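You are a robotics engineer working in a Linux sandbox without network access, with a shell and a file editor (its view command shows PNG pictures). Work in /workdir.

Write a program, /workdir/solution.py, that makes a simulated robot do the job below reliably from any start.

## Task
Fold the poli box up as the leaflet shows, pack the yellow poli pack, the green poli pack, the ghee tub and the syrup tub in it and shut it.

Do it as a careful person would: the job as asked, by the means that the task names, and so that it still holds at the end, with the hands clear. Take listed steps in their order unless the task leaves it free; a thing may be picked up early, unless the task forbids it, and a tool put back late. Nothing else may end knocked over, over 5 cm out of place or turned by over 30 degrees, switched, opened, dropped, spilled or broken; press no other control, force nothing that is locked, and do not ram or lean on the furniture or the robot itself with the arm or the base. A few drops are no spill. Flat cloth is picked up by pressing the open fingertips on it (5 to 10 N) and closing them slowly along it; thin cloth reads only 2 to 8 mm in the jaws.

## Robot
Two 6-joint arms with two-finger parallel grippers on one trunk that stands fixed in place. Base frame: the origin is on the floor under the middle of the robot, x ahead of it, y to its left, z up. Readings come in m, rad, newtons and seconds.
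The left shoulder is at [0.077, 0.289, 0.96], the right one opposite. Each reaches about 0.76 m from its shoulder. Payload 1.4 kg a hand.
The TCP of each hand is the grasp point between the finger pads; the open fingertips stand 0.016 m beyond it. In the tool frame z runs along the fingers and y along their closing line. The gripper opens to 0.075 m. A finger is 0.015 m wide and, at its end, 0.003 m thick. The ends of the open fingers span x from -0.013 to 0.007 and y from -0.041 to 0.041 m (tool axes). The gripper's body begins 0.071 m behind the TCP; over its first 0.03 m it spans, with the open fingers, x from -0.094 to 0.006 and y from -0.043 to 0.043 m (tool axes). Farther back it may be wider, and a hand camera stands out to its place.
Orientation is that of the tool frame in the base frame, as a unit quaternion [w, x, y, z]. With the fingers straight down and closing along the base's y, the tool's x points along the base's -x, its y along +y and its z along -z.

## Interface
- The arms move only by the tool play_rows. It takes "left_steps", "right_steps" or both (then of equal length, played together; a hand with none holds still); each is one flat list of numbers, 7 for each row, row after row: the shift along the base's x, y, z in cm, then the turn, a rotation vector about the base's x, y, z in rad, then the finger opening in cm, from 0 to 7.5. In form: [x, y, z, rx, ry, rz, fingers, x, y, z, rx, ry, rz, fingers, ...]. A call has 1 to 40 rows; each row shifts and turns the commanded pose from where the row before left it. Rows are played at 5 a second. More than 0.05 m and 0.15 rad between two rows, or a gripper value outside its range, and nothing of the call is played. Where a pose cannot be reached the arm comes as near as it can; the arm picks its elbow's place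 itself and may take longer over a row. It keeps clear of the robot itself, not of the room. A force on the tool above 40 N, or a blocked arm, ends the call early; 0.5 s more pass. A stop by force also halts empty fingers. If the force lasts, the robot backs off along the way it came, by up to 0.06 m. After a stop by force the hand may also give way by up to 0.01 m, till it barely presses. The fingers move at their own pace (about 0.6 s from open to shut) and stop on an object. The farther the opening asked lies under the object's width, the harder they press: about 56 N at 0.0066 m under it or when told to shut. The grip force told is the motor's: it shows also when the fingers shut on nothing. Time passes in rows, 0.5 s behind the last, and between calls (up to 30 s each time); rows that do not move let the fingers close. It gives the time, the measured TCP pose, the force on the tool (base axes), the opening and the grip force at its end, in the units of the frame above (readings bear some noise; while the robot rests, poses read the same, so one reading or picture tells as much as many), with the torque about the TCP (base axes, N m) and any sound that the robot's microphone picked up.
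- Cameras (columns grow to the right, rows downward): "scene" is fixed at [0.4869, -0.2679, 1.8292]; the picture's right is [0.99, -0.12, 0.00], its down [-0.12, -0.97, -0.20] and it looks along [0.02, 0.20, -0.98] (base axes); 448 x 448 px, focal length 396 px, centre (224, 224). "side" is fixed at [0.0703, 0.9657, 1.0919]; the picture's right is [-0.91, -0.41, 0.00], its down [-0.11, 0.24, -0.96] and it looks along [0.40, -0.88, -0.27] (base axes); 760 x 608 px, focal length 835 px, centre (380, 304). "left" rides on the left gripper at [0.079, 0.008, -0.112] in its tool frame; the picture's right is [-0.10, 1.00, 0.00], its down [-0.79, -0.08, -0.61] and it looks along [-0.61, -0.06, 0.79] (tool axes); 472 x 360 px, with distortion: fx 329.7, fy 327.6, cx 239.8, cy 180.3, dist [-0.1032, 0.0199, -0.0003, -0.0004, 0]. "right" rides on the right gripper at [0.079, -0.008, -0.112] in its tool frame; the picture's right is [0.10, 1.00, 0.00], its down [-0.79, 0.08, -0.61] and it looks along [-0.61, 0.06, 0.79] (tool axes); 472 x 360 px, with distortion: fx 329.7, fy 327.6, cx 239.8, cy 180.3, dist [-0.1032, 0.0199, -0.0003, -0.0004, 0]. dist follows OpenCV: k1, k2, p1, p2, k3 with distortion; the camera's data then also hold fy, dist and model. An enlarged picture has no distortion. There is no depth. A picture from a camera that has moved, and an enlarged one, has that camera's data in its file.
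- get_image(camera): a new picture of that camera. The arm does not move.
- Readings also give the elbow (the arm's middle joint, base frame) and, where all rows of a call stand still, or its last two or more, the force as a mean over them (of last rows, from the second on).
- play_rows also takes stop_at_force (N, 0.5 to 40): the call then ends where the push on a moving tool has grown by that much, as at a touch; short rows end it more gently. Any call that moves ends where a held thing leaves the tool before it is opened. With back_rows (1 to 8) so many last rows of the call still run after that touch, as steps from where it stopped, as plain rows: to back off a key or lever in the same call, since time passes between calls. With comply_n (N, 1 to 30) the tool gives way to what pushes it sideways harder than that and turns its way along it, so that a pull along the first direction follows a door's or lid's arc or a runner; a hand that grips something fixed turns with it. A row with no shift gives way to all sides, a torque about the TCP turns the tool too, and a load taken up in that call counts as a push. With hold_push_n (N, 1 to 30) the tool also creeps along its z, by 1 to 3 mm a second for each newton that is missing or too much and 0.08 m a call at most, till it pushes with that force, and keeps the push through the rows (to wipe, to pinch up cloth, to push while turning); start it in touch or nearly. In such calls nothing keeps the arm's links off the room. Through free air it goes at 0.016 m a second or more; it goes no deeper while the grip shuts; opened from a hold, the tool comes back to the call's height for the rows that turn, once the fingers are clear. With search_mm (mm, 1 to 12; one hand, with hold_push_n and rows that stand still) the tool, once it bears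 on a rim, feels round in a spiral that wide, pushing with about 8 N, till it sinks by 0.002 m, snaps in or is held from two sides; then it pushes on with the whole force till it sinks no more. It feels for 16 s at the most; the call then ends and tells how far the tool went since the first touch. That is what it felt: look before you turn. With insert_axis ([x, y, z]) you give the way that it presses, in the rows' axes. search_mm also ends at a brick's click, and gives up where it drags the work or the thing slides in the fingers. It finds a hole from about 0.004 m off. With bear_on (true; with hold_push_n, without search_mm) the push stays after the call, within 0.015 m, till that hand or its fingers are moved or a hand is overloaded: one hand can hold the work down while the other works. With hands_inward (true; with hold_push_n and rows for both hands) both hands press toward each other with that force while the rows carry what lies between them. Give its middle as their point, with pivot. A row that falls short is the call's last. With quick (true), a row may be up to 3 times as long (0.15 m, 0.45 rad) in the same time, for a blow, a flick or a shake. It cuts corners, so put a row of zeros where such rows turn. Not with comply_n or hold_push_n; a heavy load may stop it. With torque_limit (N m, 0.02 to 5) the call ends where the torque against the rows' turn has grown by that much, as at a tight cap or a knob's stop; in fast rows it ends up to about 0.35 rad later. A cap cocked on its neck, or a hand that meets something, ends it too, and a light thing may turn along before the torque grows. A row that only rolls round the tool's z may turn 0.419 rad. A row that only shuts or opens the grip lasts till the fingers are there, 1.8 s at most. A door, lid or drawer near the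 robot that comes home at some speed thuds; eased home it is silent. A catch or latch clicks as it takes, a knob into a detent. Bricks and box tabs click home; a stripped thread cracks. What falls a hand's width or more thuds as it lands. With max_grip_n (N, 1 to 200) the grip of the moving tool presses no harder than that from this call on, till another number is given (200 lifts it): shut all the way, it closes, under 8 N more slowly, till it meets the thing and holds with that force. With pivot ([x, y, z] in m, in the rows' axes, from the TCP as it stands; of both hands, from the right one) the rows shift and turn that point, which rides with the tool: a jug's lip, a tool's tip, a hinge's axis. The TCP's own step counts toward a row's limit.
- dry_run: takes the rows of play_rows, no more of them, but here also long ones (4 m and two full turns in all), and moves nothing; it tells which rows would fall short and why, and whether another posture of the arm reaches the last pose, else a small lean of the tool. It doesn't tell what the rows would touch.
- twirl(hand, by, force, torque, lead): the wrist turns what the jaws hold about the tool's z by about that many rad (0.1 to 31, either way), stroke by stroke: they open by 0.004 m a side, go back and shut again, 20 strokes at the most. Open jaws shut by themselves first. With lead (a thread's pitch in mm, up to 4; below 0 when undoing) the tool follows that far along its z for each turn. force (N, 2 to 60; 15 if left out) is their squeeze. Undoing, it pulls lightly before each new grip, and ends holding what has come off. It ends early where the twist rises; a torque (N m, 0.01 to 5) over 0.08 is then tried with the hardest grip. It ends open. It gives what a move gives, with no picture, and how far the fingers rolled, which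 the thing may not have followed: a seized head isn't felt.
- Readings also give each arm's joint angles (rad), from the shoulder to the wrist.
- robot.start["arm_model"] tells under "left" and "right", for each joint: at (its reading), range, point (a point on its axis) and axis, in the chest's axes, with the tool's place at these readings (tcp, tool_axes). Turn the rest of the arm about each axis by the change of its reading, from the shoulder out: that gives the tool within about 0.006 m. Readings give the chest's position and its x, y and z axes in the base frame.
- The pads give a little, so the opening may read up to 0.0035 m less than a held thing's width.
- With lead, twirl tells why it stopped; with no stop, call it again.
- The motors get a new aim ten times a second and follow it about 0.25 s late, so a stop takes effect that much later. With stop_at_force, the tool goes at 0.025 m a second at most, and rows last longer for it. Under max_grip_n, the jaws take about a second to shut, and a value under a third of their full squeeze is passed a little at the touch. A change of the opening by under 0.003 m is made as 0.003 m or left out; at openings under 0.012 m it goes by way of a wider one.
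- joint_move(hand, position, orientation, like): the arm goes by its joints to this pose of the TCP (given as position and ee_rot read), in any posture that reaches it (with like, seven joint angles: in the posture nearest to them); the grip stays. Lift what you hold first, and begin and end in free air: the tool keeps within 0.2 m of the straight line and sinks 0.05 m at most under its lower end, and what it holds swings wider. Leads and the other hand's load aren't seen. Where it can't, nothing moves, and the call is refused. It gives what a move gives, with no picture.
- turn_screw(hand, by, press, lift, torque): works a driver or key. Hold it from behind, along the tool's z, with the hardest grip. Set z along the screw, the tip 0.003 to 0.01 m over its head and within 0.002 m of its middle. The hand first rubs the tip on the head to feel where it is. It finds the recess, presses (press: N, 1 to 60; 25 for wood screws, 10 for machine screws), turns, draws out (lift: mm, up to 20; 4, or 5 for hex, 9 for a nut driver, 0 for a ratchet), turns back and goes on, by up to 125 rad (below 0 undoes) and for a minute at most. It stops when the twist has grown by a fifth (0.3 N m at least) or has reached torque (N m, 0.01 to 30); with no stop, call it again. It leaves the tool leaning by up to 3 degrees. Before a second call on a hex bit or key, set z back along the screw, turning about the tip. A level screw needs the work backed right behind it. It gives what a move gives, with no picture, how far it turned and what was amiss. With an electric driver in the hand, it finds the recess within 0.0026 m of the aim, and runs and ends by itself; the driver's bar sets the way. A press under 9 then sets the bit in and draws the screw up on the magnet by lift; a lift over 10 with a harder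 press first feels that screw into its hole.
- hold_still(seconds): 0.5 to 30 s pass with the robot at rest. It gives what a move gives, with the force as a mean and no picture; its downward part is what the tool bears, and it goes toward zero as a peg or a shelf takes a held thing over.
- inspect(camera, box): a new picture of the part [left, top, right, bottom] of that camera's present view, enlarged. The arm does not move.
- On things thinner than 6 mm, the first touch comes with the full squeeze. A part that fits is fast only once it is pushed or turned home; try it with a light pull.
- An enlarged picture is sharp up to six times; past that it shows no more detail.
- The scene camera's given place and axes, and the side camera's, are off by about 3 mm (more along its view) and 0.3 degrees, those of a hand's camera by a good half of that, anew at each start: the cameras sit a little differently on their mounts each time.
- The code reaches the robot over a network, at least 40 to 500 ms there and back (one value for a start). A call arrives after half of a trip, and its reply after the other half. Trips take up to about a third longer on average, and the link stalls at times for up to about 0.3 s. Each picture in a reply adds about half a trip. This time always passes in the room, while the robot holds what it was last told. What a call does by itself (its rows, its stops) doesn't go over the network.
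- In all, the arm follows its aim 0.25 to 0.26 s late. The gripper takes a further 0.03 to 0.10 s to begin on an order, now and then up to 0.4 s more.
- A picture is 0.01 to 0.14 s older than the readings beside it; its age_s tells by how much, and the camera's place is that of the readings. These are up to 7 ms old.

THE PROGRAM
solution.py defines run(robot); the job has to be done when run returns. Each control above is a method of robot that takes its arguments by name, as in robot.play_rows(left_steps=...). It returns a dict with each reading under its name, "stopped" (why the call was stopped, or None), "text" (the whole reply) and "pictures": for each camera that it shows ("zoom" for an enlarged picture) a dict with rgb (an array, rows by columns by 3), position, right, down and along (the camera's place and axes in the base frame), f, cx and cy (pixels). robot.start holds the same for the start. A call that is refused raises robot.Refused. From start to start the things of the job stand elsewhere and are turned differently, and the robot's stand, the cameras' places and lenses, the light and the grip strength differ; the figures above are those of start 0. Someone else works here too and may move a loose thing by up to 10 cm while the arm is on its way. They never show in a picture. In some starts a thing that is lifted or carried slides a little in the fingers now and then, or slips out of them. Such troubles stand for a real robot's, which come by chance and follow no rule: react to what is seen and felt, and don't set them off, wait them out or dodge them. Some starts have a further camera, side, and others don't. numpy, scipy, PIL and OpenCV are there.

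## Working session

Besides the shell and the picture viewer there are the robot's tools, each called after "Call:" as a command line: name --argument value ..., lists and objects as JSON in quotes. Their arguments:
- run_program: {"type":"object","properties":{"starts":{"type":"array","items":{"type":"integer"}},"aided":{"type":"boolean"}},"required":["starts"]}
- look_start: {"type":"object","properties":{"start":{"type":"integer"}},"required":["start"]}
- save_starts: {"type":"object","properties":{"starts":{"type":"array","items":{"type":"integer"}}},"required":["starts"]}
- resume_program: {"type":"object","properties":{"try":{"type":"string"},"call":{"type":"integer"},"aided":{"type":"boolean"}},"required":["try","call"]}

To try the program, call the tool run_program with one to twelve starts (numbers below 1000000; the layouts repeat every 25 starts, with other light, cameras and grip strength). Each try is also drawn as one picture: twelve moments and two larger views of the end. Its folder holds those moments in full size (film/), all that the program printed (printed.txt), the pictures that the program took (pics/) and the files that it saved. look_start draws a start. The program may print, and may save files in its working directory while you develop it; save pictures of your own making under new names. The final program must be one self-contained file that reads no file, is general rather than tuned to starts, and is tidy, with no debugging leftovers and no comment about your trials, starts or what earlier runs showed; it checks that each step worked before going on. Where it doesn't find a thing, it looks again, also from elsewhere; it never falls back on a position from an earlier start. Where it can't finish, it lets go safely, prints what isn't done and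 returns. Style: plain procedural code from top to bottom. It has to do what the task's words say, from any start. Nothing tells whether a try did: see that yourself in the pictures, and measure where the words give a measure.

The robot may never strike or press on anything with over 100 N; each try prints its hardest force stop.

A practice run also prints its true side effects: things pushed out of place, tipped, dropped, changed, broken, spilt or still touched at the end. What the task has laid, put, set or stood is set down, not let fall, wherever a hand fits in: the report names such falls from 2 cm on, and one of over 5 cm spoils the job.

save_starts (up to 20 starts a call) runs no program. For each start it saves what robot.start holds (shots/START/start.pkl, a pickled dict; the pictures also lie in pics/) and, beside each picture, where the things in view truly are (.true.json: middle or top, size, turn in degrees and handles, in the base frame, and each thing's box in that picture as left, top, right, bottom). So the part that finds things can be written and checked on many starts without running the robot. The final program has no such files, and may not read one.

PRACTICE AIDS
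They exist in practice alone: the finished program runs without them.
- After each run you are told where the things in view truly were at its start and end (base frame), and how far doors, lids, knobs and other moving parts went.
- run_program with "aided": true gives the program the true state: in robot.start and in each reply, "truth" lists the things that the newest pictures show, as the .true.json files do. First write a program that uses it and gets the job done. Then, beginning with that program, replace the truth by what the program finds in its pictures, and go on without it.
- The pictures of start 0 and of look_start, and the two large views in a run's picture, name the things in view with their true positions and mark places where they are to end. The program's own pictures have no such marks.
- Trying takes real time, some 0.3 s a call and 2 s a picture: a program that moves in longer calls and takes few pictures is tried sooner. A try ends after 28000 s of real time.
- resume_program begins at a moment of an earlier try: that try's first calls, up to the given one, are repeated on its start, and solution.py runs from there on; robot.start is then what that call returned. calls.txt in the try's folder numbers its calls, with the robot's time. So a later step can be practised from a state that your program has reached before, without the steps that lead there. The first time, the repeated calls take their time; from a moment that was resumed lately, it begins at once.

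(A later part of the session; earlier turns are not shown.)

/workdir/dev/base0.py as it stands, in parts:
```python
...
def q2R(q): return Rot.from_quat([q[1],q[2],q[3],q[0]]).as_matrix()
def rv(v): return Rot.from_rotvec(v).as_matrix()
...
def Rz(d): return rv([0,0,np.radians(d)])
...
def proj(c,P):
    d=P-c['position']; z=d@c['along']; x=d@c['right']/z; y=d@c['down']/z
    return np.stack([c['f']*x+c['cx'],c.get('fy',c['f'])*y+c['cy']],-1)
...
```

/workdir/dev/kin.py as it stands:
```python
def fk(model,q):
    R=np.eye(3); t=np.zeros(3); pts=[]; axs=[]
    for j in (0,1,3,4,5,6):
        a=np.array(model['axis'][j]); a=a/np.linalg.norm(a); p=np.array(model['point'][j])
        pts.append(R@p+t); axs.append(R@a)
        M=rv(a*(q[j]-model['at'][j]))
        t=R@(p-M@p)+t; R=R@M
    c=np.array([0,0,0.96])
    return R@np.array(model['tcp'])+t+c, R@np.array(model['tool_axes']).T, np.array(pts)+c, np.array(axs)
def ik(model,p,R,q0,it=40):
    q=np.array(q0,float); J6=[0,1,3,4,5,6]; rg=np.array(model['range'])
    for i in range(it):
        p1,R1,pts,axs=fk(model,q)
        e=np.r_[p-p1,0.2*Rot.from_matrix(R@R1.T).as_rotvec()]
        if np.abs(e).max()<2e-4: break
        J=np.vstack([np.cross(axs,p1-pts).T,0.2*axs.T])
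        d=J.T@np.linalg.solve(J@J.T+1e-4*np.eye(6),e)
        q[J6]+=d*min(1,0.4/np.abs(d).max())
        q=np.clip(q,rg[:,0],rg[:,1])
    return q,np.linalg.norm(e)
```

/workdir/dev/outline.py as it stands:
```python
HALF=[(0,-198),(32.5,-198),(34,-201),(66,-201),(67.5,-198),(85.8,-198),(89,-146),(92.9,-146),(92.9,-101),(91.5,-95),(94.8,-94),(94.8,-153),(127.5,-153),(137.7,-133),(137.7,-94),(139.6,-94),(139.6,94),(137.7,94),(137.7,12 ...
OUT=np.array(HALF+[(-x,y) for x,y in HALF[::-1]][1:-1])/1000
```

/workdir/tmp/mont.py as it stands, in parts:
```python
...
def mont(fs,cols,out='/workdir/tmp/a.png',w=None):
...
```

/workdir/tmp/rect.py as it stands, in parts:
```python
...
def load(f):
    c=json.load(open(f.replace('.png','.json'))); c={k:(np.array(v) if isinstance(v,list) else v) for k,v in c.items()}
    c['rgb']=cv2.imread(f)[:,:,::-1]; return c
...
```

View /workdir/tmp/a.png

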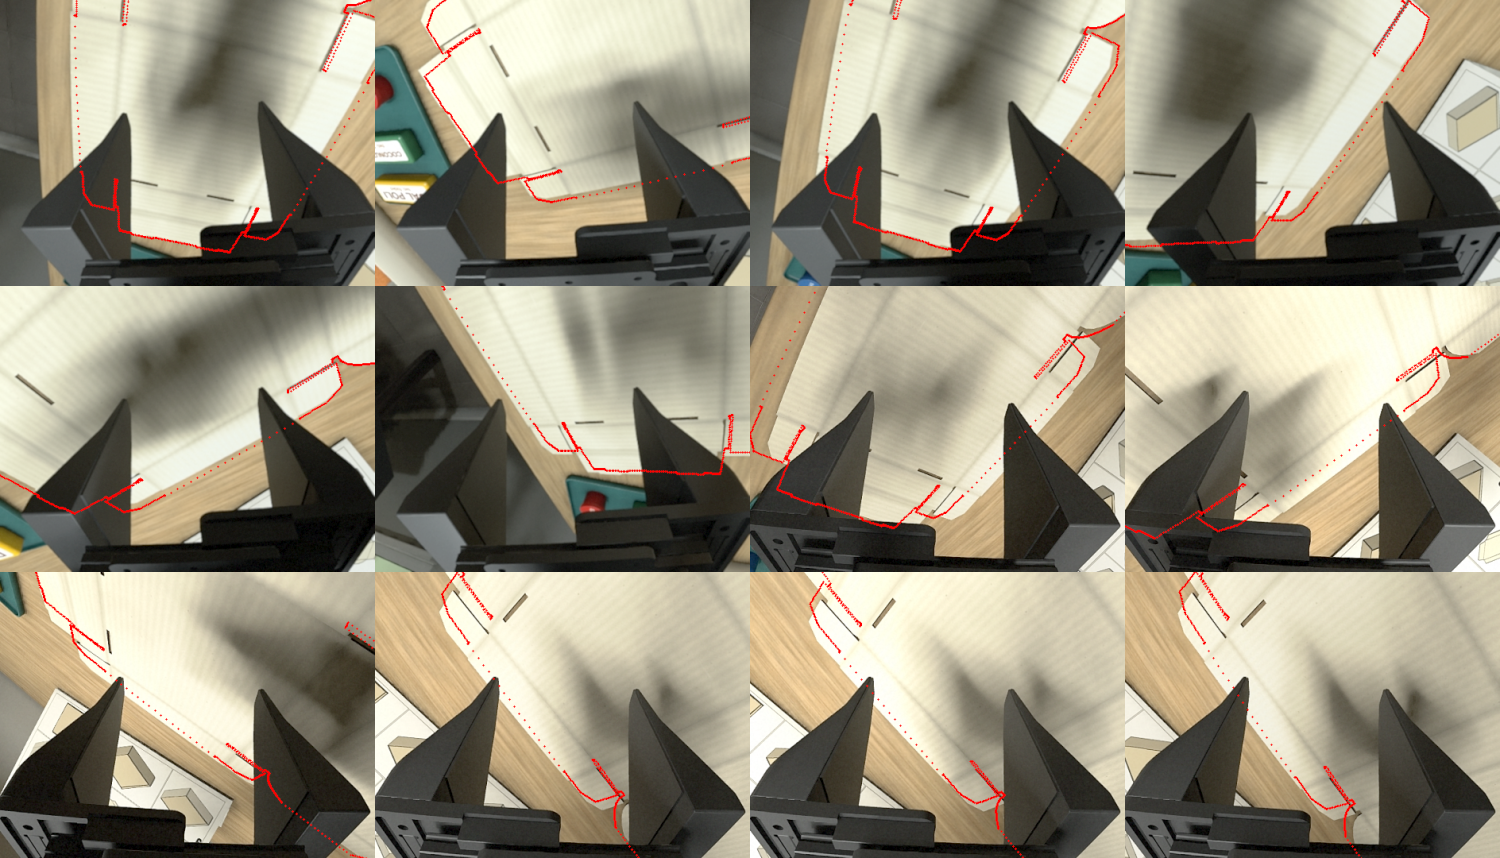

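```bash
cd /workdir; cat > tmp/fit0.py <<'E'
import sys,pickle,numpy as np,cv2
from scipy import ndimage as ndi
sys.path.insert(0,'tmp'); from rect import proj; from mont import mont
exec(open('dev/base0.py').read().split('def proj')[0]); exec(open('dev/kin.py').read())
exec(open('dev/outline.py').read())
def samples(poly,step=0.004):
    P=[];N=[]
    for a,b in zip(poly,np.roll(poly,-1,0)):
        L=np.linalg.norm(b-a)
        if L<0.006: continue
        t=(b-a)/L; n=max(1,int(L/step))
        for s in (np.arange(n)+.5)/n: P.append(a+(b-a)*s); N.append([t[1],-t[0]])
    return np.array(P),np.array(N)
P2,N2=samples(OUT)
for s in (1,-1):
    p,n=samples(np.array([(s*50.5-18.5,-92.7),(s*50.5-18.5,-88),(s*50.5+18.5,-88),(s*50.5+18.5,-92.7)])/1000,0.002)
    P2=np.r_[P2,p];N2=np.r_[N2,n]
def moved(c,x,pv):
    M=rv(x[3:]); c=dict(c); c['position']=pv+M@(c['position']-pv)+x[:3]
    for k in('right','down','along'): c[k]=M@c[k]
    return c
def fit(c,P,N,pv):
    rgb=c['rgb'].astype(np.float32); F=ndi.gaussian_filter(np.log(rgb[...,2]+20),0.8)
    dark=ndi.binary_dilation(ndi.binary_opening(rgb.max(2)<45,iterations=3),iterations=6)
    x=np.zeros(6); H,W=F.shape
    gy,gx=np.gradient(F); gx[dark]=0; gy[dark]=0
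    d=P-c['position']; ok=(d@c['along']>0.03)&(np.linalg.norm(d,axis=1)<1.5*(d@c['along']))
    P=P[ok];N=N[ok]
    u=proj(c,P); n=proj(c,P+N*1e-3)-u; t=proj(c,P+np.cross(N,[0,0,1])*1e-3)-u; m=np.c_[t[:,1],-t[:,0]]; m*=np.sign((m*n).sum(1))[:,None]/np.linalg.norm(m,axis=1)[:,None]
    best=(-1,); gxs=ndi.gaussian_filter(gx,1.5);gys=ndi.gaussian_filter(gy,1.5)
    for a in np.radians(np.arange(-5,5.1,1)):
        M=np.array([[np.cos(a),-np.sin(a)],[np.sin(a),np.cos(a)]]); u1=(u-[240,180])@M.T+[240,180]
        D=np.stack(np.meshgrid(np.arange(-30,31,2),np.arange(-30,31,2)),-1).reshape(-1,2)
        U=np.round(u1[None]+D[:,None]).astype(int); v=(U>=0).all(-1)&(U<[W,H]).all(-1); U[~v]=0
        sc=(np.clip(-(gxs[U[...,1],U[...,0]]*m[:,0]+gys[U[...,1],U[...,0]]*m[:,1]),-.02,.04)*v).sum(1)
        if sc.max()>best[0]: best=(sc.max(),a,D[sc.argmax()])
    x[3:]=-c['along']*best[1]-c['down']*best[2][0]/c['f']+c['right']*best[2][1]/c['f']
    x[:3]=(c['position']-pv)-rv(x[3:])@(c['position']-pv)
    for rng in (8,6,4,3,2,2):
        c1=moved(c,x,pv); u=proj(c1,P)
        ss=np.arange(-rng,rng+.1,.25); U=u[:,None]+ss[None,:,None]*m[:,None]-0.5
        g=-(ndi.map_coordinates(gx,[U[...,1],U[...,0]],order=1)*m[:,:1]+ndi.map_coordinates(gy,[U[...,1],U[...,0]],order=1)*m[:,1:])
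        k=g.argmax(1); w0=(g.max(1)>0.025)&(k>0)&(k<len(ss)-1); r=ss[k]
        J=np.stack([((proj(moved(c,x+np.eye(6)[i]*1e-4,pv),P)-u)*m).sum(1)/1e-4 for i in range(6)],1)
        pr=np.diag(1/np.array([.01]*3+[.06]*3)**2); dx=np.zeros(6)
        for it in range(5):
            w=w0/(1+((r-J@dx)/(rng/4))**2); A=J.T@(J*w[:,None])+pr
            dx=np.linalg.solve(A,J.T@(w*r)-pr@x)
        x+=dx
    return x,w0.sum(),np.sqrt(np.average((r-J@dx)**2,weights=w+1e-9)),np.sqrt(np.diag(np.linalg.inv(A))),A-pr
if __name__=='__main__':
  for run,c0,a in (('006_start0',[0.373,0.090,0.743],48.8),('006_start21',[0.387,0.096,0.743],49)):
    st,data=pickle.load(open(f'runs/{run}/cal.pkl','rb')); M=Rz(a)[:,:2]
    P=c0+P2@M.T; N=N2@M.T; res=[]
    np.set_printoptions(precision=1)
    for h,r,c in data:
        x,n,e,sd,A=fit(c,P,N,np.array(r[h+'_position'])); R=q2R(r[h+'_ee_rot'])
        res.append((h,r,x,A))
        print(h[0],np.array(r[h+'_joint angles'])[[0,1,3,4,5,6]],'dp',x[:3]*1000,'dR',np.degrees(x[3:]),'tool',np.degrees(R.T@x[3:]),n,round(e,2),sd[:3]*1000)
    pickle.dump((st,res),open(f'tmp/{run}.pkl','wb'))
E
python3 tmp/fit0.py
```

```text
l [0.6 0.4 1.8 1.  1.5 0.1] dp [ 0.1 -1.6  0.1] dR [ 1.4 -1.2  1.7] tool [-1.6 -0.7 -1.8] 218 0.28 [0.5 0.5 0.2]
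l [0.4 0.4 1.8 0.9 1.3 0.9] dp [ 0.5 -0.5 -0.5] dR [ 1.5 -0.2  1.9] tool [-1.  -1.3 -1.8] 251 0.3 [0.4 0.7 0.4]
l [0.6 0.5 1.6 1.2 1.5 0.3] dp [ 1.1 -1.1 -0.7] dR [ 1.4 -1.5  1.8] tool [-1.4 -1.1 -2. ] 231 0.28 [0.6 0.7 0.3]
l [0.7 0.6 1.7 1.  2.  0.6] dp [ 2.3 -2.2 -0.4] dR [ 0.3 -2.   1.8] tool [-0.7 -1.1 -2.3] 196 0.33 [0.4 0.8 0.3]
l [0.6 0.6 1.6 1.  1.7 1. ] dp [ 1.9 -2.  -0.4] dR [ 0.7 -1.7  1.5] tool [-0.1 -1.5 -1.8] 152 0.3 [0.5 1.1 0.4]
l [ 0.4  0.5  1.7  0.9  1.2 -0.5] dp [-1.   0.6  0.2] dR [ 1.7 -0.   1.5] tool [-1.3  0.9 -1.7] 222 0.3 [1.1 0.6 0.4]
l [0.7 0.4 1.8 0.8 1.9 0.9] dp [ 0.5 -1.4  0.9] dR [ 0.1 -1.5  2. ] tool [-0.6 -1.1 -2.1] 244 0.33 [0.3 0.6 0.3]
l [ 0.7  0.5  1.8  0.6  1.9 -0.5] dp [-3.5 -0.1  1. ] dR [-0.  -1.3  2. ] tool [-1.3  0.3 -2. ] 170 0.32 [0.8 0.7 0.3]
l [0.8 0.5 1.6 1.  1.8 0.2] dp [-1.1 -1.2 -0.2] dR [ 0.5 -1.3  2. ] tool [-1.4 -0.5 -2. ] 244 0.28 [0.6 0.8 0.4]
l [ 0.6  0.1  2.4  0.3  1.6 -1.5] dp [-2.7  3.4  1.2] dR [ 0.3 -0.5  2.1] tool [-0.3  1.2 -1.8] 191 0.28 [0.6 0.4 0.7]
l [ 0.9  0.3  2.1  0.4  2.  -1.2] dp [-3.3  2.6  1.8] dR [-0.2 -1.3  2.1] tool [-0.8  1.3 -1.9] 192 0.34 [1.  1.3 0.8]
l [0.6 0.6 1.7 1.  1.8 0.4] dp [ 0.5 -3.5 -0.6] dR [ 0.7 -2.1  1.5] tool [-1.2 -1.3 -2. ] 210 0.33 [0.4 0.7 0.5]
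l [0.3 0.5 2.  0.3 1.  0.4] dp [-1.6 -1.2  0.4] dR [1.3 0.7 1.9] tool [-1.5 -0.5 -1.8] 234 0.33 [0.6 0.6 0.4]
l [ 0.4  0.8  1.3  1.3  1.1 -1.5] dp [-0.1  3.5  0.2] dR [ 2.1 -0.5  1.5] tool [-0.6  1.8 -1.8] 241 0.34 [0.4 0.3 0.5]
r [0.8 0.8 1.1 1.1 1.4 1. ] dp [ 1.  -5.5 -4. ] dR [-1.5  1.1 -3.8] tool [1.2 0.1 4.1] 234 0.24 [0.5 0.7 0.4]
r [0.7 1.4 0.3 1.4 1.1 0.4] dp [-2.7 -3.6 -2.9] dR [-2.1  1.8 -3.4] tool [1.  0.7 4.2] 164 0.21 [0.8 0.7 1.3]
r [1.2 0.8 1.5 0.6 2.2 0. ] dp [ 0.7 -8.4 -4. ] dR [ 0.9  0.4 -3.3] tool [0.2 1.3 3.1] 183 0.28 [1.  0.6 1. ]
r [ 1.1  1.2  0.4  1.4  2.  -0.6] dp [-0.5 -8.7 -5.4] dR [ 0.6 -0.2 -3.3] tool [-0.2  0.7  3.3] 189 0.19 [0.6 0.8 0.9]
r [ 1.1  1.3  0.3  1.4  2.  -0.5] dp [-0.1 -7.7 -5.3] dR [ 0.5 -0.2 -3.3] tool [-0.2  0.8  3.2] 175 0.2 [0.6 0.8 1. ]
r [ 1.1  1.1  0.7  1.3  2.  -0.6] dp [  1.2 -10.1  -5.6] dR [ 0.5 -0.3 -3.6] tool [-0.3  0.9  3.5] 183 0.18 [0.6 0.8 0.9]
r [ 1.1  1.1  0.7  1.3  2.  -0.6] dp [ 1.  -9.8 -6. ] dR [ 0.4 -0.2 -3.5] tool [-0.4  1.   3.4] 182 0.18 [0.6 0.8 0.9]
r [ 1.1  1.3  0.3  1.5  2.  -0.5] dp [-0.1 -6.9 -4.7] dR [ 0.4 -0.4 -3.3] tool [-0.1  0.8  3.3] 194 0.21 [0.6 0.9 0.9]
r [ 1.1  1.3  0.3  1.5  2.  -0.5] dp [ 0.6 -6.8 -4.6] dR [ 0.5 -0.4 -3.4] tool [-0.2  0.8  3.3] 191 0.2 [0.6 0.9 0.9]
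r [ 1.1  1.2  0.6  1.4  2.2 -0.6] dp [ 1.5 -9.4 -4.6] dR [ 0.8 -0.9 -3.4] tool [-0.3  1.   3.4] 175 0.2 [0.4 0.9 0.5]
r [ 1.1  1.2  0.6  1.4  2.2 -0.6] dp [ 1.5 -9.6 -4.6] dR [ 0.9 -0.9 -3.3] tool [-0.2  0.9  3.4] 177 0.21 [0.4 0.9 0.5]
r [1.1 1.2 0.7 1.5 2.3 0.2] dp [ 0.7 -5.1 -4. ] dR [ 0.8 -1.4 -2.8] tool [0.4 0.7 3.2] 244 0.23 [0.3 0.5 0.5]
r [ 1.   0.6  1.7  0.5  1.6 -1.3] dp [-1.4 -9.3 -5.1] dR [-0.5  1.4 -3.6] tool [-1.2  0.8  3.6] 147 0.21 [0.7 0.7 0.9]
r [ 1.2  0.6  2.1 -0.3  2.4 -1.3] dp [ 5.1 -8.5 -6.3] dR [ 2.3  0.8 -1.8] tool [-0.5  0.4  3. ] 229 0.27 [0.6 0.9 1.2]
l [0.5 0.5 1.7 1.  1.5 0.1] dp [ 0.  -1.5 -0.4] dR [-0.  -0.8  1.8] tool [-0.1 -0.9 -1.8] 210 0.27 [0.5 0.5 0.2]
l [0.4 0.5 1.7 0.9 1.3 0.9] dp [-0.1  0.3  0.3] dR [-0.1 -0.2  1.6] tool [ 0.4 -0.5 -1.4] 248 0.24 [0.4 0.6 0.4]
l [0.5 0.5 1.6 1.2 1.5 0.3] dp [ 0.8 -1.1 -1.3] dR [-0.2 -1.   2. ] tool [ 0.3 -1.1 -2. ] 226 0.28 [0.6 0.7 0.3]
l [0.6 0.6 1.7 1.  2.  0.6] dp [ 0.3 -1.5 -1.4] dR [-0.8 -1.1  2. ] tool [ 0.4 -0.3 -2.4] 192 0.3 [0.4 0.8 0.3]
l [0.6 0.6 1.6 1.1 1.7 1. ] dp [ 0.5 -1.8 -0.8] dR [-0.6 -1.1  1.7] tool [ 0.9 -0.5 -1.9] 147 0.24 [0.6 1.2 0.4]
l [ 0.4  0.5  1.6  1.   1.2 -0.5] dp [ 0.2  0.1 -0. ] dR [ 0.1 -0.2  1.5] tool [-0.5 -0.5 -1.4] 224 0.28 [1.  0.6 0.4]
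l [0.7 0.4 1.8 0.8 1.9 0.9] dp [-0.7 -0.4 -0.1] dR [-0.9 -0.6  1.7] tool [ 0.3 -0.2 -2. ] 252 0.3 [0.3 0.6 0.3]
l [ 0.7  0.6  1.7  0.6  1.9 -0.5] dp [-1.3  0.7 -0.5] dR [-0.8 -0.5  1.8] tool [-0.2 -0.1 -2. ] 161 0.3 [0.8 0.7 0.3]
l [0.7 0.5 1.6 1.  1.8 0.2] dp [-2.1 -1.2 -0.9] dR [-0.6 -0.6  1.8] tool [ 0.  -0.4 -2. ] 245 0.26 [0.5 0.8 0.4]
l [ 0.5  0.1  2.3  0.3  1.6 -1.5] dp [-2.1  0.2  1.3] dR [-0.7 -0.3  1.5] tool [-0.6  0.2 -1.6] 177 0.28 [0.9 0.5 0.7]
l [ 0.9  0.4  2.   0.4  2.  -1.2] dp [-1.8  0.8 -0.6] dR [-0.8 -0.3  1.5] tool [-0.3  0.1 -1.8] 189 0.25 [0.9 1.3 0.8]
l [0.6 0.6 1.6 1.  1.8 0.3] dp [ 0.2 -2.2 -1.7] dR [-0.6 -1.3  1.8] tool [ 0.3 -0.8 -2.1] 212 0.29 [0.3 0.7 0.4]
l [0.2 0.5 2.  0.3 1.  0.4] dp [-1.2  1.4  1.1] dR [-0.2  0.2  1.3] tool [ 0.1 -0.6 -1.2] 234 0.29 [0.6 0.6 0.4]
l [ 0.9  0.6  1.8  0.6  1.9 -0.7] dp [-1.5  0.1 -1.6] dR [-0.5 -0.3  1.8] tool [-0.4  0.2 -1.8] 161 0.23 [0.4 0.9 0.9]
r [0.8 0.9 0.9 1.2 1.4 1. ] dp [ 5.2 -7.4  0.6] dR [-1.3  2.2 -3.6] tool [1.2 1.3 4.1] 226 0.27 [0.5 0.7 0.4]
r [ 1.1  0.9  1.3  0.7  2.1 -0.2] dp [  1.3 -10.6  -4.9] dR [ 0.1  1.7 -3. ] tool [-1.1  2.1  2.5] 168 0.31 [1.3 1.2 1. ]
r [0.9 1.3 0.3 1.2 1.7 0.1] dp [-0.4 -7.8 -2.9] dR [-0.4  2.3 -3. ] tool [-0.5  2.1  3.2] 166 0.27 [0.5 0.5 0.5]
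r [ 1.1  1.   0.9  1.   1.9 -0.4] dp [  0.9 -11.2  -5. ] dR [-0.2  1.8 -3.1] tool [-1.5  1.5  2.9] 187 0.23 [0.5 0.6 0.8]
r [ 1.1  1.   0.9  1.   1.9 -0.4] dp [  0.9 -11.2  -4.9] dR [-0.2  1.8 -3.1] tool [-1.5  1.5  2.9] 186 0.23 [0.5 0.6 0.8]
r [1.  1.3 0.4 1.5 1.8 0. ] dp [ 0.  -6.6 -0.8] dR [-0.7  1.5 -3.5] tool [-0.7  2.1  3.2] 172 0.25 [0.3 0.6 0.9]
r [1.  1.3 0.3 1.5 1.8 0. ] dp [-0.7 -7.  -2.1] dR [-0.8  1.5 -3.4] tool [-0.5  2.1  3.1] 152 0.25 [0.4 0.7 1.1]
r [ 1.1  1.2  0.5  1.4  2.  -0.1] dp [ 2.4 -7.3 -3.4] dR [-0.2  0.9 -3.6] tool [-0.9  2.1  2.9] 151 0.23 [1.6 1.7 1.1]
r [ 1.   0.7  1.3  1.   1.9 -0.3] dp [-2.  -8.9 -2.5] dR [-0.2  1.3 -3.3] tool [-1.2  1.6  2.9] 270 0.24 [0.3 0.3 0.4]
r [ 0.9  0.7  1.4  1.   1.3 -1.7] dp [ -1.4 -13.5  -0.7] dR [-1.7  2.1 -3.5] tool [-1.5 -0.8  4.1] 149 0.24 [0.7 0.4 0.5]
r [ 1.2  0.5  1.9  0.3  2.1 -1.4] dp [  2.1 -14.9  -7.8] dR [ 0.7  2.  -2.4] tool [-1.7 -0.6  2.6] 169 0.23 [0.5 0.7 0.6]
r [ 1.2  0.8  1.2  1.1  1.9 -1. ] dp [-13.8   1.1  -2.4] dR [-0.6  1.4 -3.3] tool [-2.4  0.5  2.7] 89 0.25 [2.6 1.2 2.2]
r [ 1.2  0.8  1.2  1.2  2.1 -0.6] dp [ -0.4 -10.8  -4.3] dR [ 0.2  0.8 -3. ] tool [-1.5  0.8  2.6] 227 0.21 [0.4 0.9 0.9]
r [ 1.2  0.8  1.2  1.2  2.1 -0.6] dp [ -0.4 -11.2  -4.5] dR [ 0.3  0.8 -3. ] tool [-1.5  0.7  2.6] 227 0.21 [0.4 0.9 0.9]
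```

```bash
cd /workdir; cat > tmp/fit1.py <<'E'
import sys,pickle,numpy as np
from scipy.optimize import least_squares
exec(open('dev/base0.py').read().split('def proj')[0]); exec(open('dev/kin.py').read())
np.set_printoptions(precision=2)
for run in ('006_start0','006_start21'):
  st,res=pickle.load(open(f'tmp/{run}.pkl','rb'))
  res=[a for a in res if a[2][0]>-0.01]
  for flex in (0,1):
    def model(z,h,r):
        p=z[3:21] if h=='left' else z[21:39]
        m=st['arm_model'][h]; q=np.array(r[h+'_joint angles']); p0,R0,pts,axs=fk(m,q)
        ms=[(0.5*(pts[1]+pts[2]),1.4,1),(0.5*(pts[2]+pts[3]),1.0,2),(0.5*(pts[3]+pts[4]),.45,3),(pts[5],.4,4),(pts[5]+R0[:,2]*.03,.7,5)]
        tau=np.array([sum(np.cross(c-pts[j],[0,0,-9.8*w])@axs[j] for c,w,k in ms if k>=j) for j in range(6)])
        dq=p[:6]+flex*p[12:18]*tau
        w=axs.T@dq; d=np.cross(axs,p0-pts).T@dq
        d=d+R0@p[6:9]+np.cross(R0@p[9:12],R0@np.array([-.079,0,.112])); w=w+R0@p[9:12]
        d=d+np.r_[z[:2],0]+np.cross([0,0,z[2]],p0-[.38,.09,.74]); w=w+[0,0,z[2]]
        return np.r_[d,w]
    def f(z):
        out=[]
        for h,r,x,A in res:
            C=np.linalg.inv(A)+np.diag([.0003]*3+[.001]*3)**2
            out.append(np.linalg.cholesky(np.linalg.inv(C)).T@(model(z,h,r)-x))
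        sd=np.r_[.0004,.0004,.004,np.tile([.04]*6+[.002]*3+[.003]*3+[.01]*6,2)]
        return np.r_[np.concatenate(out),z/sd]
    s=least_squares(f,np.zeros(39),loss='soft_l1',x_scale=1e-3); z=s.x
    print(run,flex,'cost',s.cost,z[:3]*1000)
    for h,p in(('left',z[3:21]),('right',z[21:39])):
        e=np.array([model(z,h,r)-x for hh,r,x,A in res if hh==h])
        print(h,'dq',np.degrees(p[:6]),'cam',p[6:9]*1000,np.degrees(p[9:12]),'flex',np.degrees(p[12:]),'rms',e[:,:3].std(0)*1000,np.degrees(e[:,3:].std(0)))
E
python3 tmp/fit1.py
```

```text
006_start0 0 cost 149.34162525187162 [ 0.6  -1.92  0.52]
left dq [ 0.27 -0.23  1.31 -1.48  1.51  2.14] cam [-0.05 -0.99 -4.58] [0.04 0.06 0.01] flex [ 0.  0. -0. -0.  0. -0.] rms [0.65 0.88 0.42] [0.19 0.22 0.13]
right dq [-0.29 -0.33  0.98  0.4   0.27  3.54] cam [ 0.32 -0.29  3.72] [ 0.04 -0.07  0.02] flex [0. 0. 0. 0. 0. 0.] rms [0.93 1.07 0.87] [0.2  0.11 0.15]
006_start0 1 cost 101.5539518362645 [ 0.64 -0.17  1.67]
left dq [ 0.46 -1.15 -0.38 -0.78  1.44  2.25] cam [ 0.07 -1.26 -0.82] [-0.05  0.03  0.01] flex [-0.    0.08  0.24  0.86  0.62  0.  ] rms [0.47 0.56 0.35] [0.11 0.12 0.13]
right dq [-0.43 -1.1  -1.06  0.41  0.33  3.49] cam [0.3  0.57 3.93] [ 0.12 -0.03  0.  ] flex [0.   0.04 0.44 0.33 0.7  0.  ] rms [0.87 0.94 0.68] [0.17 0.13 0.14]
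006_start21 0 cost 135.46561957852924 [0.63 0.09 8.12]
left dq [-0.02 -0.4   1.37 -1.7  -0.01  1.29] cam [-0.28  0.21 -3.23] [ 0.02  0.09 -0.01] flex [ 0.  0. -0.  0.  0. -0.] rms [0.77 0.61 0.59] [0.17 0.21 0.15]
right dq [-1.21  0.35  0.35  1.2  -0.71  2.87] cam [-0.5   1.6  -2.65] [-0.01 -0.18 -0.01] flex [0. 0. 0. 0. 0. 0.] rms [1.09 0.88 0.67] [0.23 0.18 0.17]
006_start21 1 cost 87.21589994102648 [0.12 0.27 9.89]
left dq [-0.   -1.66  0.06 -1.29 -0.02  1.2 ] cam [-0.24  0.11  0.17] [-0.05  0.09 -0.01] flex [-0.    0.1   0.21  0.97  0.77 -0.  ] rms [0.56 0.59 0.49] [0.13 0.09 0.16]
right dq [-1.22 -0.51 -1.22  1.4  -0.61  2.93] cam [-1.43  1.86 -0.03] [-0.06 -0.09 -0.01] flex [0.   0.04 0.29 0.6  0.51 0.  ] rms [0.93 0.82 0.62] [0.22 0.1  0.17]
```

```bash
cd /workdir
cat > dev/10_geom.py <<'E'
import numpy as np
import cv2
from scipy import ndimage
from scipy.spatial.transform import Rotation

MM = 0.001
HANDS = ("left", "right")
EX, EY, EZ = np.eye(3)
DOWN = np.diag([-1.0, 1.0, -1.0])
S = {}  # all that is known of the robot and the room


class Trouble(Exception):
    """The job cannot go on."""


# ---------------------------------------------------------------- geometry

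def unit(v):
    return np.asarray(v, float) / np.linalg.norm(v)


def rot(v):
    return cv2.Rodrigues(np.asarray(v, float))[0]


def turn(axis, degrees):
    return rot(np.asarray(axis, float) * np.radians(degrees))


def rotvec(R):
    return Rotation.from_matrix(R).as_rotvec()


def from_quat(q):
    return Rotation.from_quat([q[1], q[2], q[3], q[0]]).as_matrix()


# ---------------------------------------------------------------- the blank
# Box frame: X across, Y from the front wall to the lid, Z up from the table; lengths in mm.

CARD = 3.0


def mirrored(points):
    return [(-x, y) for x, y in points[::-1]]


def both_halves(points):
    return points + mirrored(points)


SIDE = [(91.5, -94), (139.6, -94), (139.6, 94), (91.5, 94)]
FRONT_EAR = [(94.8, -93.3), (94.8, -153), (127.5, -153), (137.7, -133), (137.7, -93.3)]
BACK_EAR = [(137.7, 93.3), (137.7, 128.5), (127.5, 148.3), (94.8, 148.3), (94.8, 93.3)]
WING = [(87, 151), (95, 153), (103, 158.5), (111, 167), (119, 179.5), (127, 195), (127, 305.4), (87, 321)]
# name: parent, point on the crease, axis of folding, outline (anticlockwise)
PANELS = {
    "base": (None, (0, 0), EZ, both_halves([(91.5, -96.5), (91.5, 96.5)])),
    "left side": ("base", (-91.5, 0), EY, mirrored(SIDE)),
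    "right side": ("base", (91.5, 0), -EY, SIDE),
    "left front ear": ("left side", (0, -93.3), -EX, mirrored(FRONT_EAR)),
    "right front ear": ("right side", (0, -93.3), -EX, FRONT_EAR),
    "left back ear": ("left side", (0, 93.3), EX, mirrored(BACK_EAR)),
    "right back ear": ("right side", (0, 93.3), EX, BACK_EAR),
    "front wall": ("base", (0, -96.5), -EX, both_halves([(92.9, -144.5), (92.9, -96.5)])),
    "wall top": ("front wall", (0, -144.5), -EX, both_halves([(88.6, -151.5), (89, -144.5)])),
    "inner wall": ("wall top", (0, -151.5), -EX, both_halves(
        [(32.5, -198), (34, -201), (66, -201), (67.5, -198), (85.8, -198), (88.6, -151.5)])),
    "back wall": ("base", (0, 96.5), EX, both_halves([(91.5, 96.5), (91.5, 144.6)])),
    "lid": ("back wall", (0, 144.6), EX, both_halves([(87, 144.6), (87, 327.6)])),
    "left lid wing": ("lid", (-87, 0), EY, mirrored(WING)),
    "right lid wing": ("lid", (87, 0), -EY, WING),
    "lid flap": ("lid", (0, 327.6), EX, both_halves([(82, 327.6), (70.6, 367.5)])),
}
SLOTS = [[(x - 18.5, -92.7), (x - 18.5, -88), (x + 18.5, -88), (x + 18.5, -92.7)] for x in (-50.5, 50.5)]


def panel_frames(angles):
    """For each panel (R, t), which takes its points from the flat blank to the folded box."""
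    frames = {"base": (np.eye(3), np.zeros(3))}
    for name, (parent, point, axis, _) in PANELS.items():
        if parent:
            R, t = frames[parent]
            M, p = turn(axis, angles[name]), np.array([*point, CARD / 2])
            frames[name] = (R @ M, R @ (p - M @ p) + t)
    return frames


def to_world(points, box=None):
    x, y, z, yaw = S["box"] if box is None else box
    return np.asarray(points, float) * MM @ rot(EZ * yaw).T + [x, y, z]


def to_box(points):
    return (np.asarray(points, float) - S["box"][:3]) @ box_axes() / MM


def box_axes():
    return rot(EZ * S["box"][3])


def along_outline(outline, step):
    """Points along a polygon and the outward normals there."""
    points, normals = [], []
    outline = np.array(outline, float)
    for a, b in zip(outline, np.roll(outline, -1, 0)):
        length = np.linalg.norm(b - a)
        if length > 6:
            n = max(1, int(length / step))
            points += [a + (b - a) * (k + 0.5) / n for k in range(n)]
            normals += [np.array([b[1] - a[1], a[0] - b[0]]) / length] * n
    return np.array(points), np.array(normals)


def within(outline, points):
    shape = np.array(outline, np.float32)
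    return np.array([cv2.pointPolygonTest(shape, (float(x), float(y)), False) >= 0 for x, y in points])


def flat_edges():
    """Points and normals along the cut edges of the flat blank."""
    points, normals = [], []
    for _, _, _, outline in PANELS.values():
        p, n = along_outline(outline, 4)
        free = ~np.any([within(panel[3], p + n) for panel in PANELS.values()], 0)
        points.append(p[free])
        normals.append(n[free])
    for slot in SLOTS:
        p, n = along_outline(slot, 2)
        points.append(p)
        normals.append(n)
    points, normals = np.vstack(points), np.vstack(normals)
    return np.c_[points, np.full(len(points), CARD)], np.c_[normals, np.zeros(len(points))]

E
cat > dev/20_arm.py <<'E'

# ---------------------------------------------------------------- the arms

JOINTS = [0, 1, 3, 4, 5, 6]
TIP = 16.0  # mm from the TCP to the fingertips
LINK_WEIGHTS = np.array([0.0, 13.7, 9.8, 4.4, 3.9, 6.9])


def forward(hand, q):
    """The tool's place and axes, and the joints' points and axes, at the joint angles q."""
    arm = S["arms"][hand]
    R, t = np.eye(3), S["chest"]
    points, axes = np.empty((6, 3)), np.empty((6, 3))
    for j in range(6):
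        p, a = arm["point"][j], arm["axis"][j]
        points[j], axes[j] = R @ p + t, R @ a
        M = cv2.Rodrigues(a * (q[j] - arm["at"][j]))[0]
        t, R = R @ (p - M @ p) + t, R @ M
    return R @ arm["tcp"] + t, R @ arm["tool"], points, axes


def inverse(hand, p, R, q):
    """Joint angles near q for a tool pose, and by how much (m) they miss it."""
    q, limits = np.array(q, float), S["arms"][hand]["range"]
    for _ in range(25):
        p1, R1, points, axes = forward(hand, q)
        miss = np.r_[p - p1, 0.2 * cv2.Rodrigues(R @ R1.T)[0].ravel()]
        if np.abs(miss).max() < 2e-4:
            break
        J = np.vstack([np.cross(axes, p1 - points).T, 0.2 * axes.T])
        step = J.T @ np.linalg.solve(J @ J.T + 1e-4 * np.eye(6), miss)
        q = np.clip(q + step * min(1.0, 0.5 / np.abs(step).max()), limits[:, 0], limits[:, 1])
    return q, np.linalg.norm(miss)


def arm_error(hand, q, cal=None):
    """The motion (M, t) that takes the tool from where it is read to where it is."""
    cal = S["cal"][hand] if cal is None else cal
    p0, R0, points, axes = forward(hand, q)
    centres = np.vstack([(points[:4] + points[1:5]) / 2, points[5], points[5] + 0.03 * R0[:, 2]])
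    moments = np.cumsum((centres * LINK_WEIGHTS[:, None])[::-1], 0)[::-1]
    weights = np.cumsum(LINK_WEIGHTS[::-1])[::-1]
    torques = (np.cross(moments - points * weights[:, None], -EZ) * axes).sum(1)
    p1, R1, _, _ = forward(hand, q + cal[:6] + cal[6:12] * torques)
    M = R1 @ R0.T
    return M, p1 - M @ p0


def joints(hand, reply=None):
    return np.array((reply or S["reply"])[hand + "_joint angles"])[JOINTS]


def read_pose(hand):
    return np.array(S["reply"][hand + "_position"]), from_quat(S["reply"][hand + "_ee_rot"])


def true_pose(hand):
    M, t = arm_error(hand, joints(hand))
    p, R = read_pose(hand)
    return M @ p + t, M @ R


def begin(robot):
    start = robot.start
    S.update(robot=robot, reply=start, chest=np.array(start["chest position"]), arms={}, cal={}, aim={}, sent={})
    for hand in HANDS:
        model = start["arm_model"][hand]
        S["arms"][hand] = dict(
            at=np.array(model["at"])[JOINTS], range=np.array(model["range"])[JOINTS],
            point=np.array(model["point"])[JOINTS], axis=np.array([unit(model["axis"][j]) for j in JOINTS]),
            tcp=np.array(model["tcp"]), tool=Rotation.from_matrix(np.array(model["tool_axes"]).T).as_matrix())
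        S["cal"][hand] = ARM_GUESS.copy()
        S["sent"][hand] = read_pose(hand)
        S["aim"][hand] = (*true_pose(hand), 75.0)


# joint offsets, joint flex per N m, shift and turn of the camera on its mount
ARM_GUESS = np.r_[np.zeros(6), np.radians([0, 0.07, 0.3, 0.7, 0.65, 0]), np.zeros(6)]
ARM_DOUBT = np.r_[np.radians([1, 1.5, 1.5, 2, 2, 3]), np.radians([1e-3, 0.04, 0.12, 0.35, 0.3, 1e-3]),
                  [0.0015] * 3, [0.003] * 3]


def between(a, b, s):
    """The pose (place, axes, opening) at the fraction s of the way from a to b."""
    return a[0] + (b[0] - a[0]) * s, rot(rotvec(b[1] @ a[1].T) * s) @ a[1], a[2] + (b[2] - a[2]) * s


def line(a, b, step=35.0, rows=1):
    """Rows from pose a to pose b, at most step mm apart."""
    angle = np.linalg.norm(rotvec(b[1] @ a[1].T))
    n = int(max(rows, np.ceil(np.linalg.norm(b[0] - a[0]) / (step * MM)), np.ceil(angle / min(0.13, step * 0.012))))
    return [between(a, b, (k + 1) / n) for k in range(n)]


def play(paths, **options):
    """Move the hands through true poses, one a row. Gives the reason if the move was stopped."""
    count = max(len(path) for path in paths.values())
    for first in range(0, count, 40):
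        steps = {}
        for hand, path in paths.items():
            q, (p0, R0), flat = joints(hand), S["sent"][hand], []
            M, t = arm_error(hand, q)
            for k in range(first, min(first + 40, count)):
                p, R, opening = S["aim"][hand] = path[min(k, len(path) - 1)]
                q, _ = inverse(hand, M.T @ (p - t), M.T @ R, q)
                M, t = arm_error(hand, q)
                p, R = M.T @ (p - t), M.T @ R
                shift, spin = p - p0, rotvec(R @ R0.T)
                shift *= min(1.0, 0.049 / (np.linalg.norm(shift) + 1e-9))
                spin *= min(1.0, 0.148 / (np.linalg.norm(spin) + 1e-9))
                flat += [*(shift * 100), *spin, np.clip(opening / 10, 0, 7.5)]
                p0, R0 = p0 + shift, rot(spin) @ R0
            S["sent"][hand] = p0, R0
            steps[hand + "_steps"] = [float(v) for v in flat]
        S["reply"] = S["robot"].play_rows(**steps, **options)
        if S["reply"]["stopped"]:
            for hand in paths:
                S["sent"][hand] = read_pose(hand)
                S["aim"][hand] = (*true_pose(hand), S["aim"][hand][2])
            return S["reply"]["stopped"]
    return None


def move(hand, *poses, step=35.0, rows=1, **options):
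    path, last = [], S["aim"][hand]
    for pose in poses:
        path += line(last, pose, step, rows)
        last = pose
    return play({hand: path}, **options)


def tool(point, axes, opening, at=(0, 0, 0)):
    """The pose that has the tool's point `at` (mm) at `point` of the box frame, with `axes` in that frame."""
    return to_world(np.asarray(point, float) - axes @ np.asarray(at, float)), box_axes() @ axes, float(opening)

E
cat > dev/30_see.py <<'E'

# ---------------------------------------------------------------- pictures

def camera_of(picture):
    cam = dict(picture)
    cam["position"] = np.array(picture["position"], float)
    cam["axes"] = Rotation.from_matrix(np.array([picture[k] for k in ("right", "down", "along")], float).T).as_matrix()
    return cam


def moved(cam, M, t):
    return dict(cam, position=M @ cam["position"] + t, axes=M @ cam["axes"])


def nudged(cam, v):
    """The camera shifted and turned by v, in its own axes."""
    return dict(cam, position=cam["position"] + cam["axes"] @ v[:3], axes=cam["axes"] @ rot(v[3:]))


def project(cam, points):
    """Pixel indices of points; those far outside the view land outside the picture."""
    d = (points - cam["position"]) @ cam["axes"]
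    depth = np.maximum(d[..., 2], 0.005)
    x, y = d[..., 0] / depth, d[..., 1] / depth
    if cam.get("dist") is not None:
        r2 = np.minimum(x * x + y * y, 1.6)
        gain = 1 + cam["dist"][0] * r2 + cam["dist"][1] * r2 * r2
        x, y = x * gain, y * gain
    return np.stack([cam["f"] * x + cam["cx"] - 0.5, cam.get("fy", cam["f"]) * y + cam["cy"] - 0.5], -1)


def sample(image, uv):
    return ndimage.map_coordinates(image, [uv[..., 1], uv[..., 0]], order=1)


def gripper_parts(opening):
    """Corners (tool frame, mm) of convex pieces that make up the gripper."""
    parts = []
    for s in (-1, 1):
        g = opening / 2
        parts.append([(x, s * (g + y), z) for x, y, z in (
            (-8, 0, 16), (6, 0, 16), (-8, 3, 16), (6, 3, 16), (-56, 0, -37), (-56, 16, -37),
            (8, 0, -71), (8, 26, -71), (-94, 0, -71), (-94, 26, -71), (-94, 0, -58), (-94, 26, -58))])
    parts.append([(x, y, z) for x in (-94, 8) for y in (-52, 52) for z in (-71, -100)])
    return [np.array(part, float) for part in parts]


def paint(mask, cam, corners):
    """Mark what a convex thing covers in a picture."""
    points = np.vstack([np.linspace(a, b, 4) for a in corners for b in corners])
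    points = points[(points - cam["position"]) @ cam["axes"][:, 2] > 0.012]
    if len(points) > 2:
        hull = cv2.convexHull(np.clip(project(cam, points), -3000, 3000).astype(np.int32))
        cv2.fillConvexPoly(mask, hull, 1)


def hand_picture(hand):
    """A picture of a hand's camera, placed by the readings, with its own fingers masked."""
    reply = S["reply"] = S["robot"].get_image(camera=hand)
    cam = camera_of(reply["pictures"][hand])
    p, R = read_pose(hand)
    mask = np.zeros(cam["rgb"].shape[:2], np.uint8)
    for part in gripper_parts(reply[hand + "_finger_gap"] / MM):
        paint(mask, cam, p + part * MM @ R.T)
    cam.update(hand=hand, q=joints(hand), hidden=cv2.dilate(mask, np.ones((15, 15))) > 0)
    return cam


def corrected(cam, cal=None):
    """A camera put where it truly is."""
    if "hand" in cam:
        cal = S["cal"][cam["hand"]] if cal is None else cal
        return nudged(moved(cam, *arm_error(cam["hand"], cam["q"], cal)), cal[12:])
    return nudged(cam, S["cal"]["scene"] if cal is None else cal)


def scene_picture(points=None):
    """A picture of the scene camera, enlarged to the given points."""
    if points is None:
        S["reply"] = S["robot"].get_image(camera="scene")
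        cam = camera_of(S["reply"]["pictures"]["scene"])
    else:
        uv = project(S["scene"], points)
        size = S["scene"]["rgb"].shape[0]
        half = int(np.clip((uv.max(0) - uv.min(0)).max() / 2 + 6, size / 12, size / 2))
        u, v = np.clip((uv.max(0) + uv.min(0)) / 2, half, size - half).astype(int).tolist()
        S["reply"] = S["robot"].inspect(camera="scene", box=[u - half, v - half, u + half, v + half])
        cam = camera_of(S["reply"]["pictures"]["zoom"])
    cam["hidden"] = np.zeros(cam["rgb"].shape[:2], bool)
    return cam


def slopes(cam, blur=0.8):
    """The gradient of the logarithm of the blue channel, in which card stands out against wood."""
    gy, gx = np.gradient(ndimage.gaussian_filter(np.log(cam["rgb"][..., 2].astype(np.float32) + 20), blur))
    gx[cam["hidden"]] = gy[cam["hidden"]] = 0
    return gx, gy


PLAN = (0.0, -0.8, 0.003, 334, 534)  # the table plan: x and y of its corner, m a cell, cells along x and y


def plan_points(z):
    x, y = np.meshgrid(np.arange(PLAN[3]), np.arange(PLAN[4]), indexing="ij")
    return np.stack([PLAN[0] + x * PLAN[2], PLAN[1] + y * PLAN[2], np.full(x.shape, z)], -1)


def plan_view(cam, z):
    """The picture laid on the level plane at height z."""
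    uv = project(cam, plan_points(z)).astype(np.float32)
    return cv2.remap(np.ascontiguousarray(cam["rgb"]), uv[..., 0], uv[..., 1], cv2.INTER_LINEAR).astype(np.float32)


def find_blank(cam, table):
    """Search the whole table for the flat blank's outline. Gives its pose and how well it fits."""
    view = plan_view(cam, table + CARD * MM)
    pale = ndimage.gaussian_filter(np.log((view[..., 2] + 8) / (view[..., 0] + 8)) + 0.4 * np.log(view[..., 1] + 8), 0.7)
    dark = ndimage.binary_dilation(view.max(2) < 40, iterations=1)
    gx, gy = np.gradient(pale)
    weight = ~dark / np.sqrt(gx ** 2 + gy ** 2 + 0.04 ** 2)
    gx, gy = (np.pad(g * weight, 140).astype(np.float32) for g in (gx, gy))
    points, normals = flat_edges()
    best = (-1.0, None)
    for degrees in np.arange(-180, 180, 2.0):
        M = turn(EZ, degrees)
        cells, n = np.round(points @ M.T * MM / PLAN[2]).astype(int) + 140, normals @ M.T
        score = 0
        for g, k in ((gx, 0), (gy, 1)):
            kernel = np.zeros((281, 281), np.float32)
            np.add.at(kernel, (cells[:, 0], cells[:, 1]), -n[:, k])
            score = score + cv2.matchTemplate(g, kernel, cv2.TM_CCORR)
        i, j = np.unravel_index(score.argmax(), score.shape)
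        if score[i, j] > best[0]:
            best = score[i, j], np.array([PLAN[0] + i * PLAN[2], PLAN[1] + j * PLAN[2], table, np.radians(degrees)])
    return best[1], best[0] / len(points)

E
cat > tmp/t_find.py <<'E'
import pickle,json,time
for f in ('10_geom','20_arm','30_see'): exec(open(f'dev/{f}.py').read())
for i in range(25):
    s=pickle.load(open(f'shots/{i}/start.pkl','rb'))
    T={t['name']:t for c in ['scene','left','right','side'] for t in json.load(open(f'shots/{i}/pics/000_{c}.true.json'))['things']}['poli box']
    t=time.time(); b,sc=find_blank(camera_of(s['pictures']['scene']),0.74)
    print(i,((b[:2]-T['centre'][:2])*1000).round(),round(np.degrees(b[3])-T['yaw']),round(sc,2),round(time.time()-t,1),end=' | ')
E
python3 tmp/t_find.py
```

```text
0 [2. 1.] -1 0.45 3.1 | 1 [4. 3.] 1 0.72 3.1 | 2 [8. 7.] 0 0.55 3.0 | 3 [ 1. -0.] 0 0.54 2.9 | 4 [8. 3.] 0 0.79 2.9 | 5 [224. -86.] -10 0.24 2.7 | 6 [4. 5.] -1 0.64 3.1 | 7 [10. -0.] 1 0.68 2.9 | 8 [ 8. -2.] 1 0.68 3.2 | 9 [-4.  1.] 0 0.6 3.0 | 10 [-1. -1.] 0 0.85 3.3 | 11 [-2. -0.] 0 0.41 3.1 | 12 [7. 2.] 1 0.81 2.8 | 13 [  2. -14.] 1 0.32 3.3 | 14 [2. 3.] 1 0.5 3.0 | 15 [-2. -0.] 0 0.75 3.1 | 16 [-3. -5.] 0 0.66 3.2 | 17 [-1.  1.] 0 0.57 3.3 | 18 [-1. -3.] 0 0.84 3.4 | 19 [1. 7.] 1 0.4 3.0 | 20 [-2.  3.] 0 0.57 3.2 | 21 [-3. -2.] -1 0.5 2.7 | 22 [-1. -6.] 0 0.53 2.9 | 23 [-8. -1.] -1 0.45 3.3 | 24 [-3. -1.] 0 0.39 3.2 | 
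```

```bash
cd /workdir; cat > tmp/t_plan.py <<'E'
import pickle,json,time,sys
sys.path.insert(0,'tmp'); from mont import mont
for f in ('10_geom','20_arm','30_see'): exec(open(f'dev/{f}.py').read())
PLAN=(-0.2,-0.8,0.004,300,400)
ims=[]
for i,z in [(2,.893),(4,.893),(13,.893),(24,.893)]+[(i,.743) for i in (1,3,4,8,10,12,14,17,18,19,23,24)]:
    s=pickle.load(open(f'shots/{i}/start.pkl','rb'))
    v=plan_view(camera_of(s['pictures']['scene']),z).astype(np.uint8)[:,:,::-1].copy()
    for k in range(0,400,25): v[:,k]=v[:,k]//2+(60 if k!=200 else 127)
    for k in range(0,300,25): v[k]=v[k]//2+(60 if k!=50 else 127)
    v=v[::-1,::-1].copy(); cv2.putText(v,str(i),(5,20),0,.7,(0,255,255),2)
    ims.append(v)
mont(ims,4,w=400)
E
python3 tmp/t_plan.py
```

```text
(no output)
```

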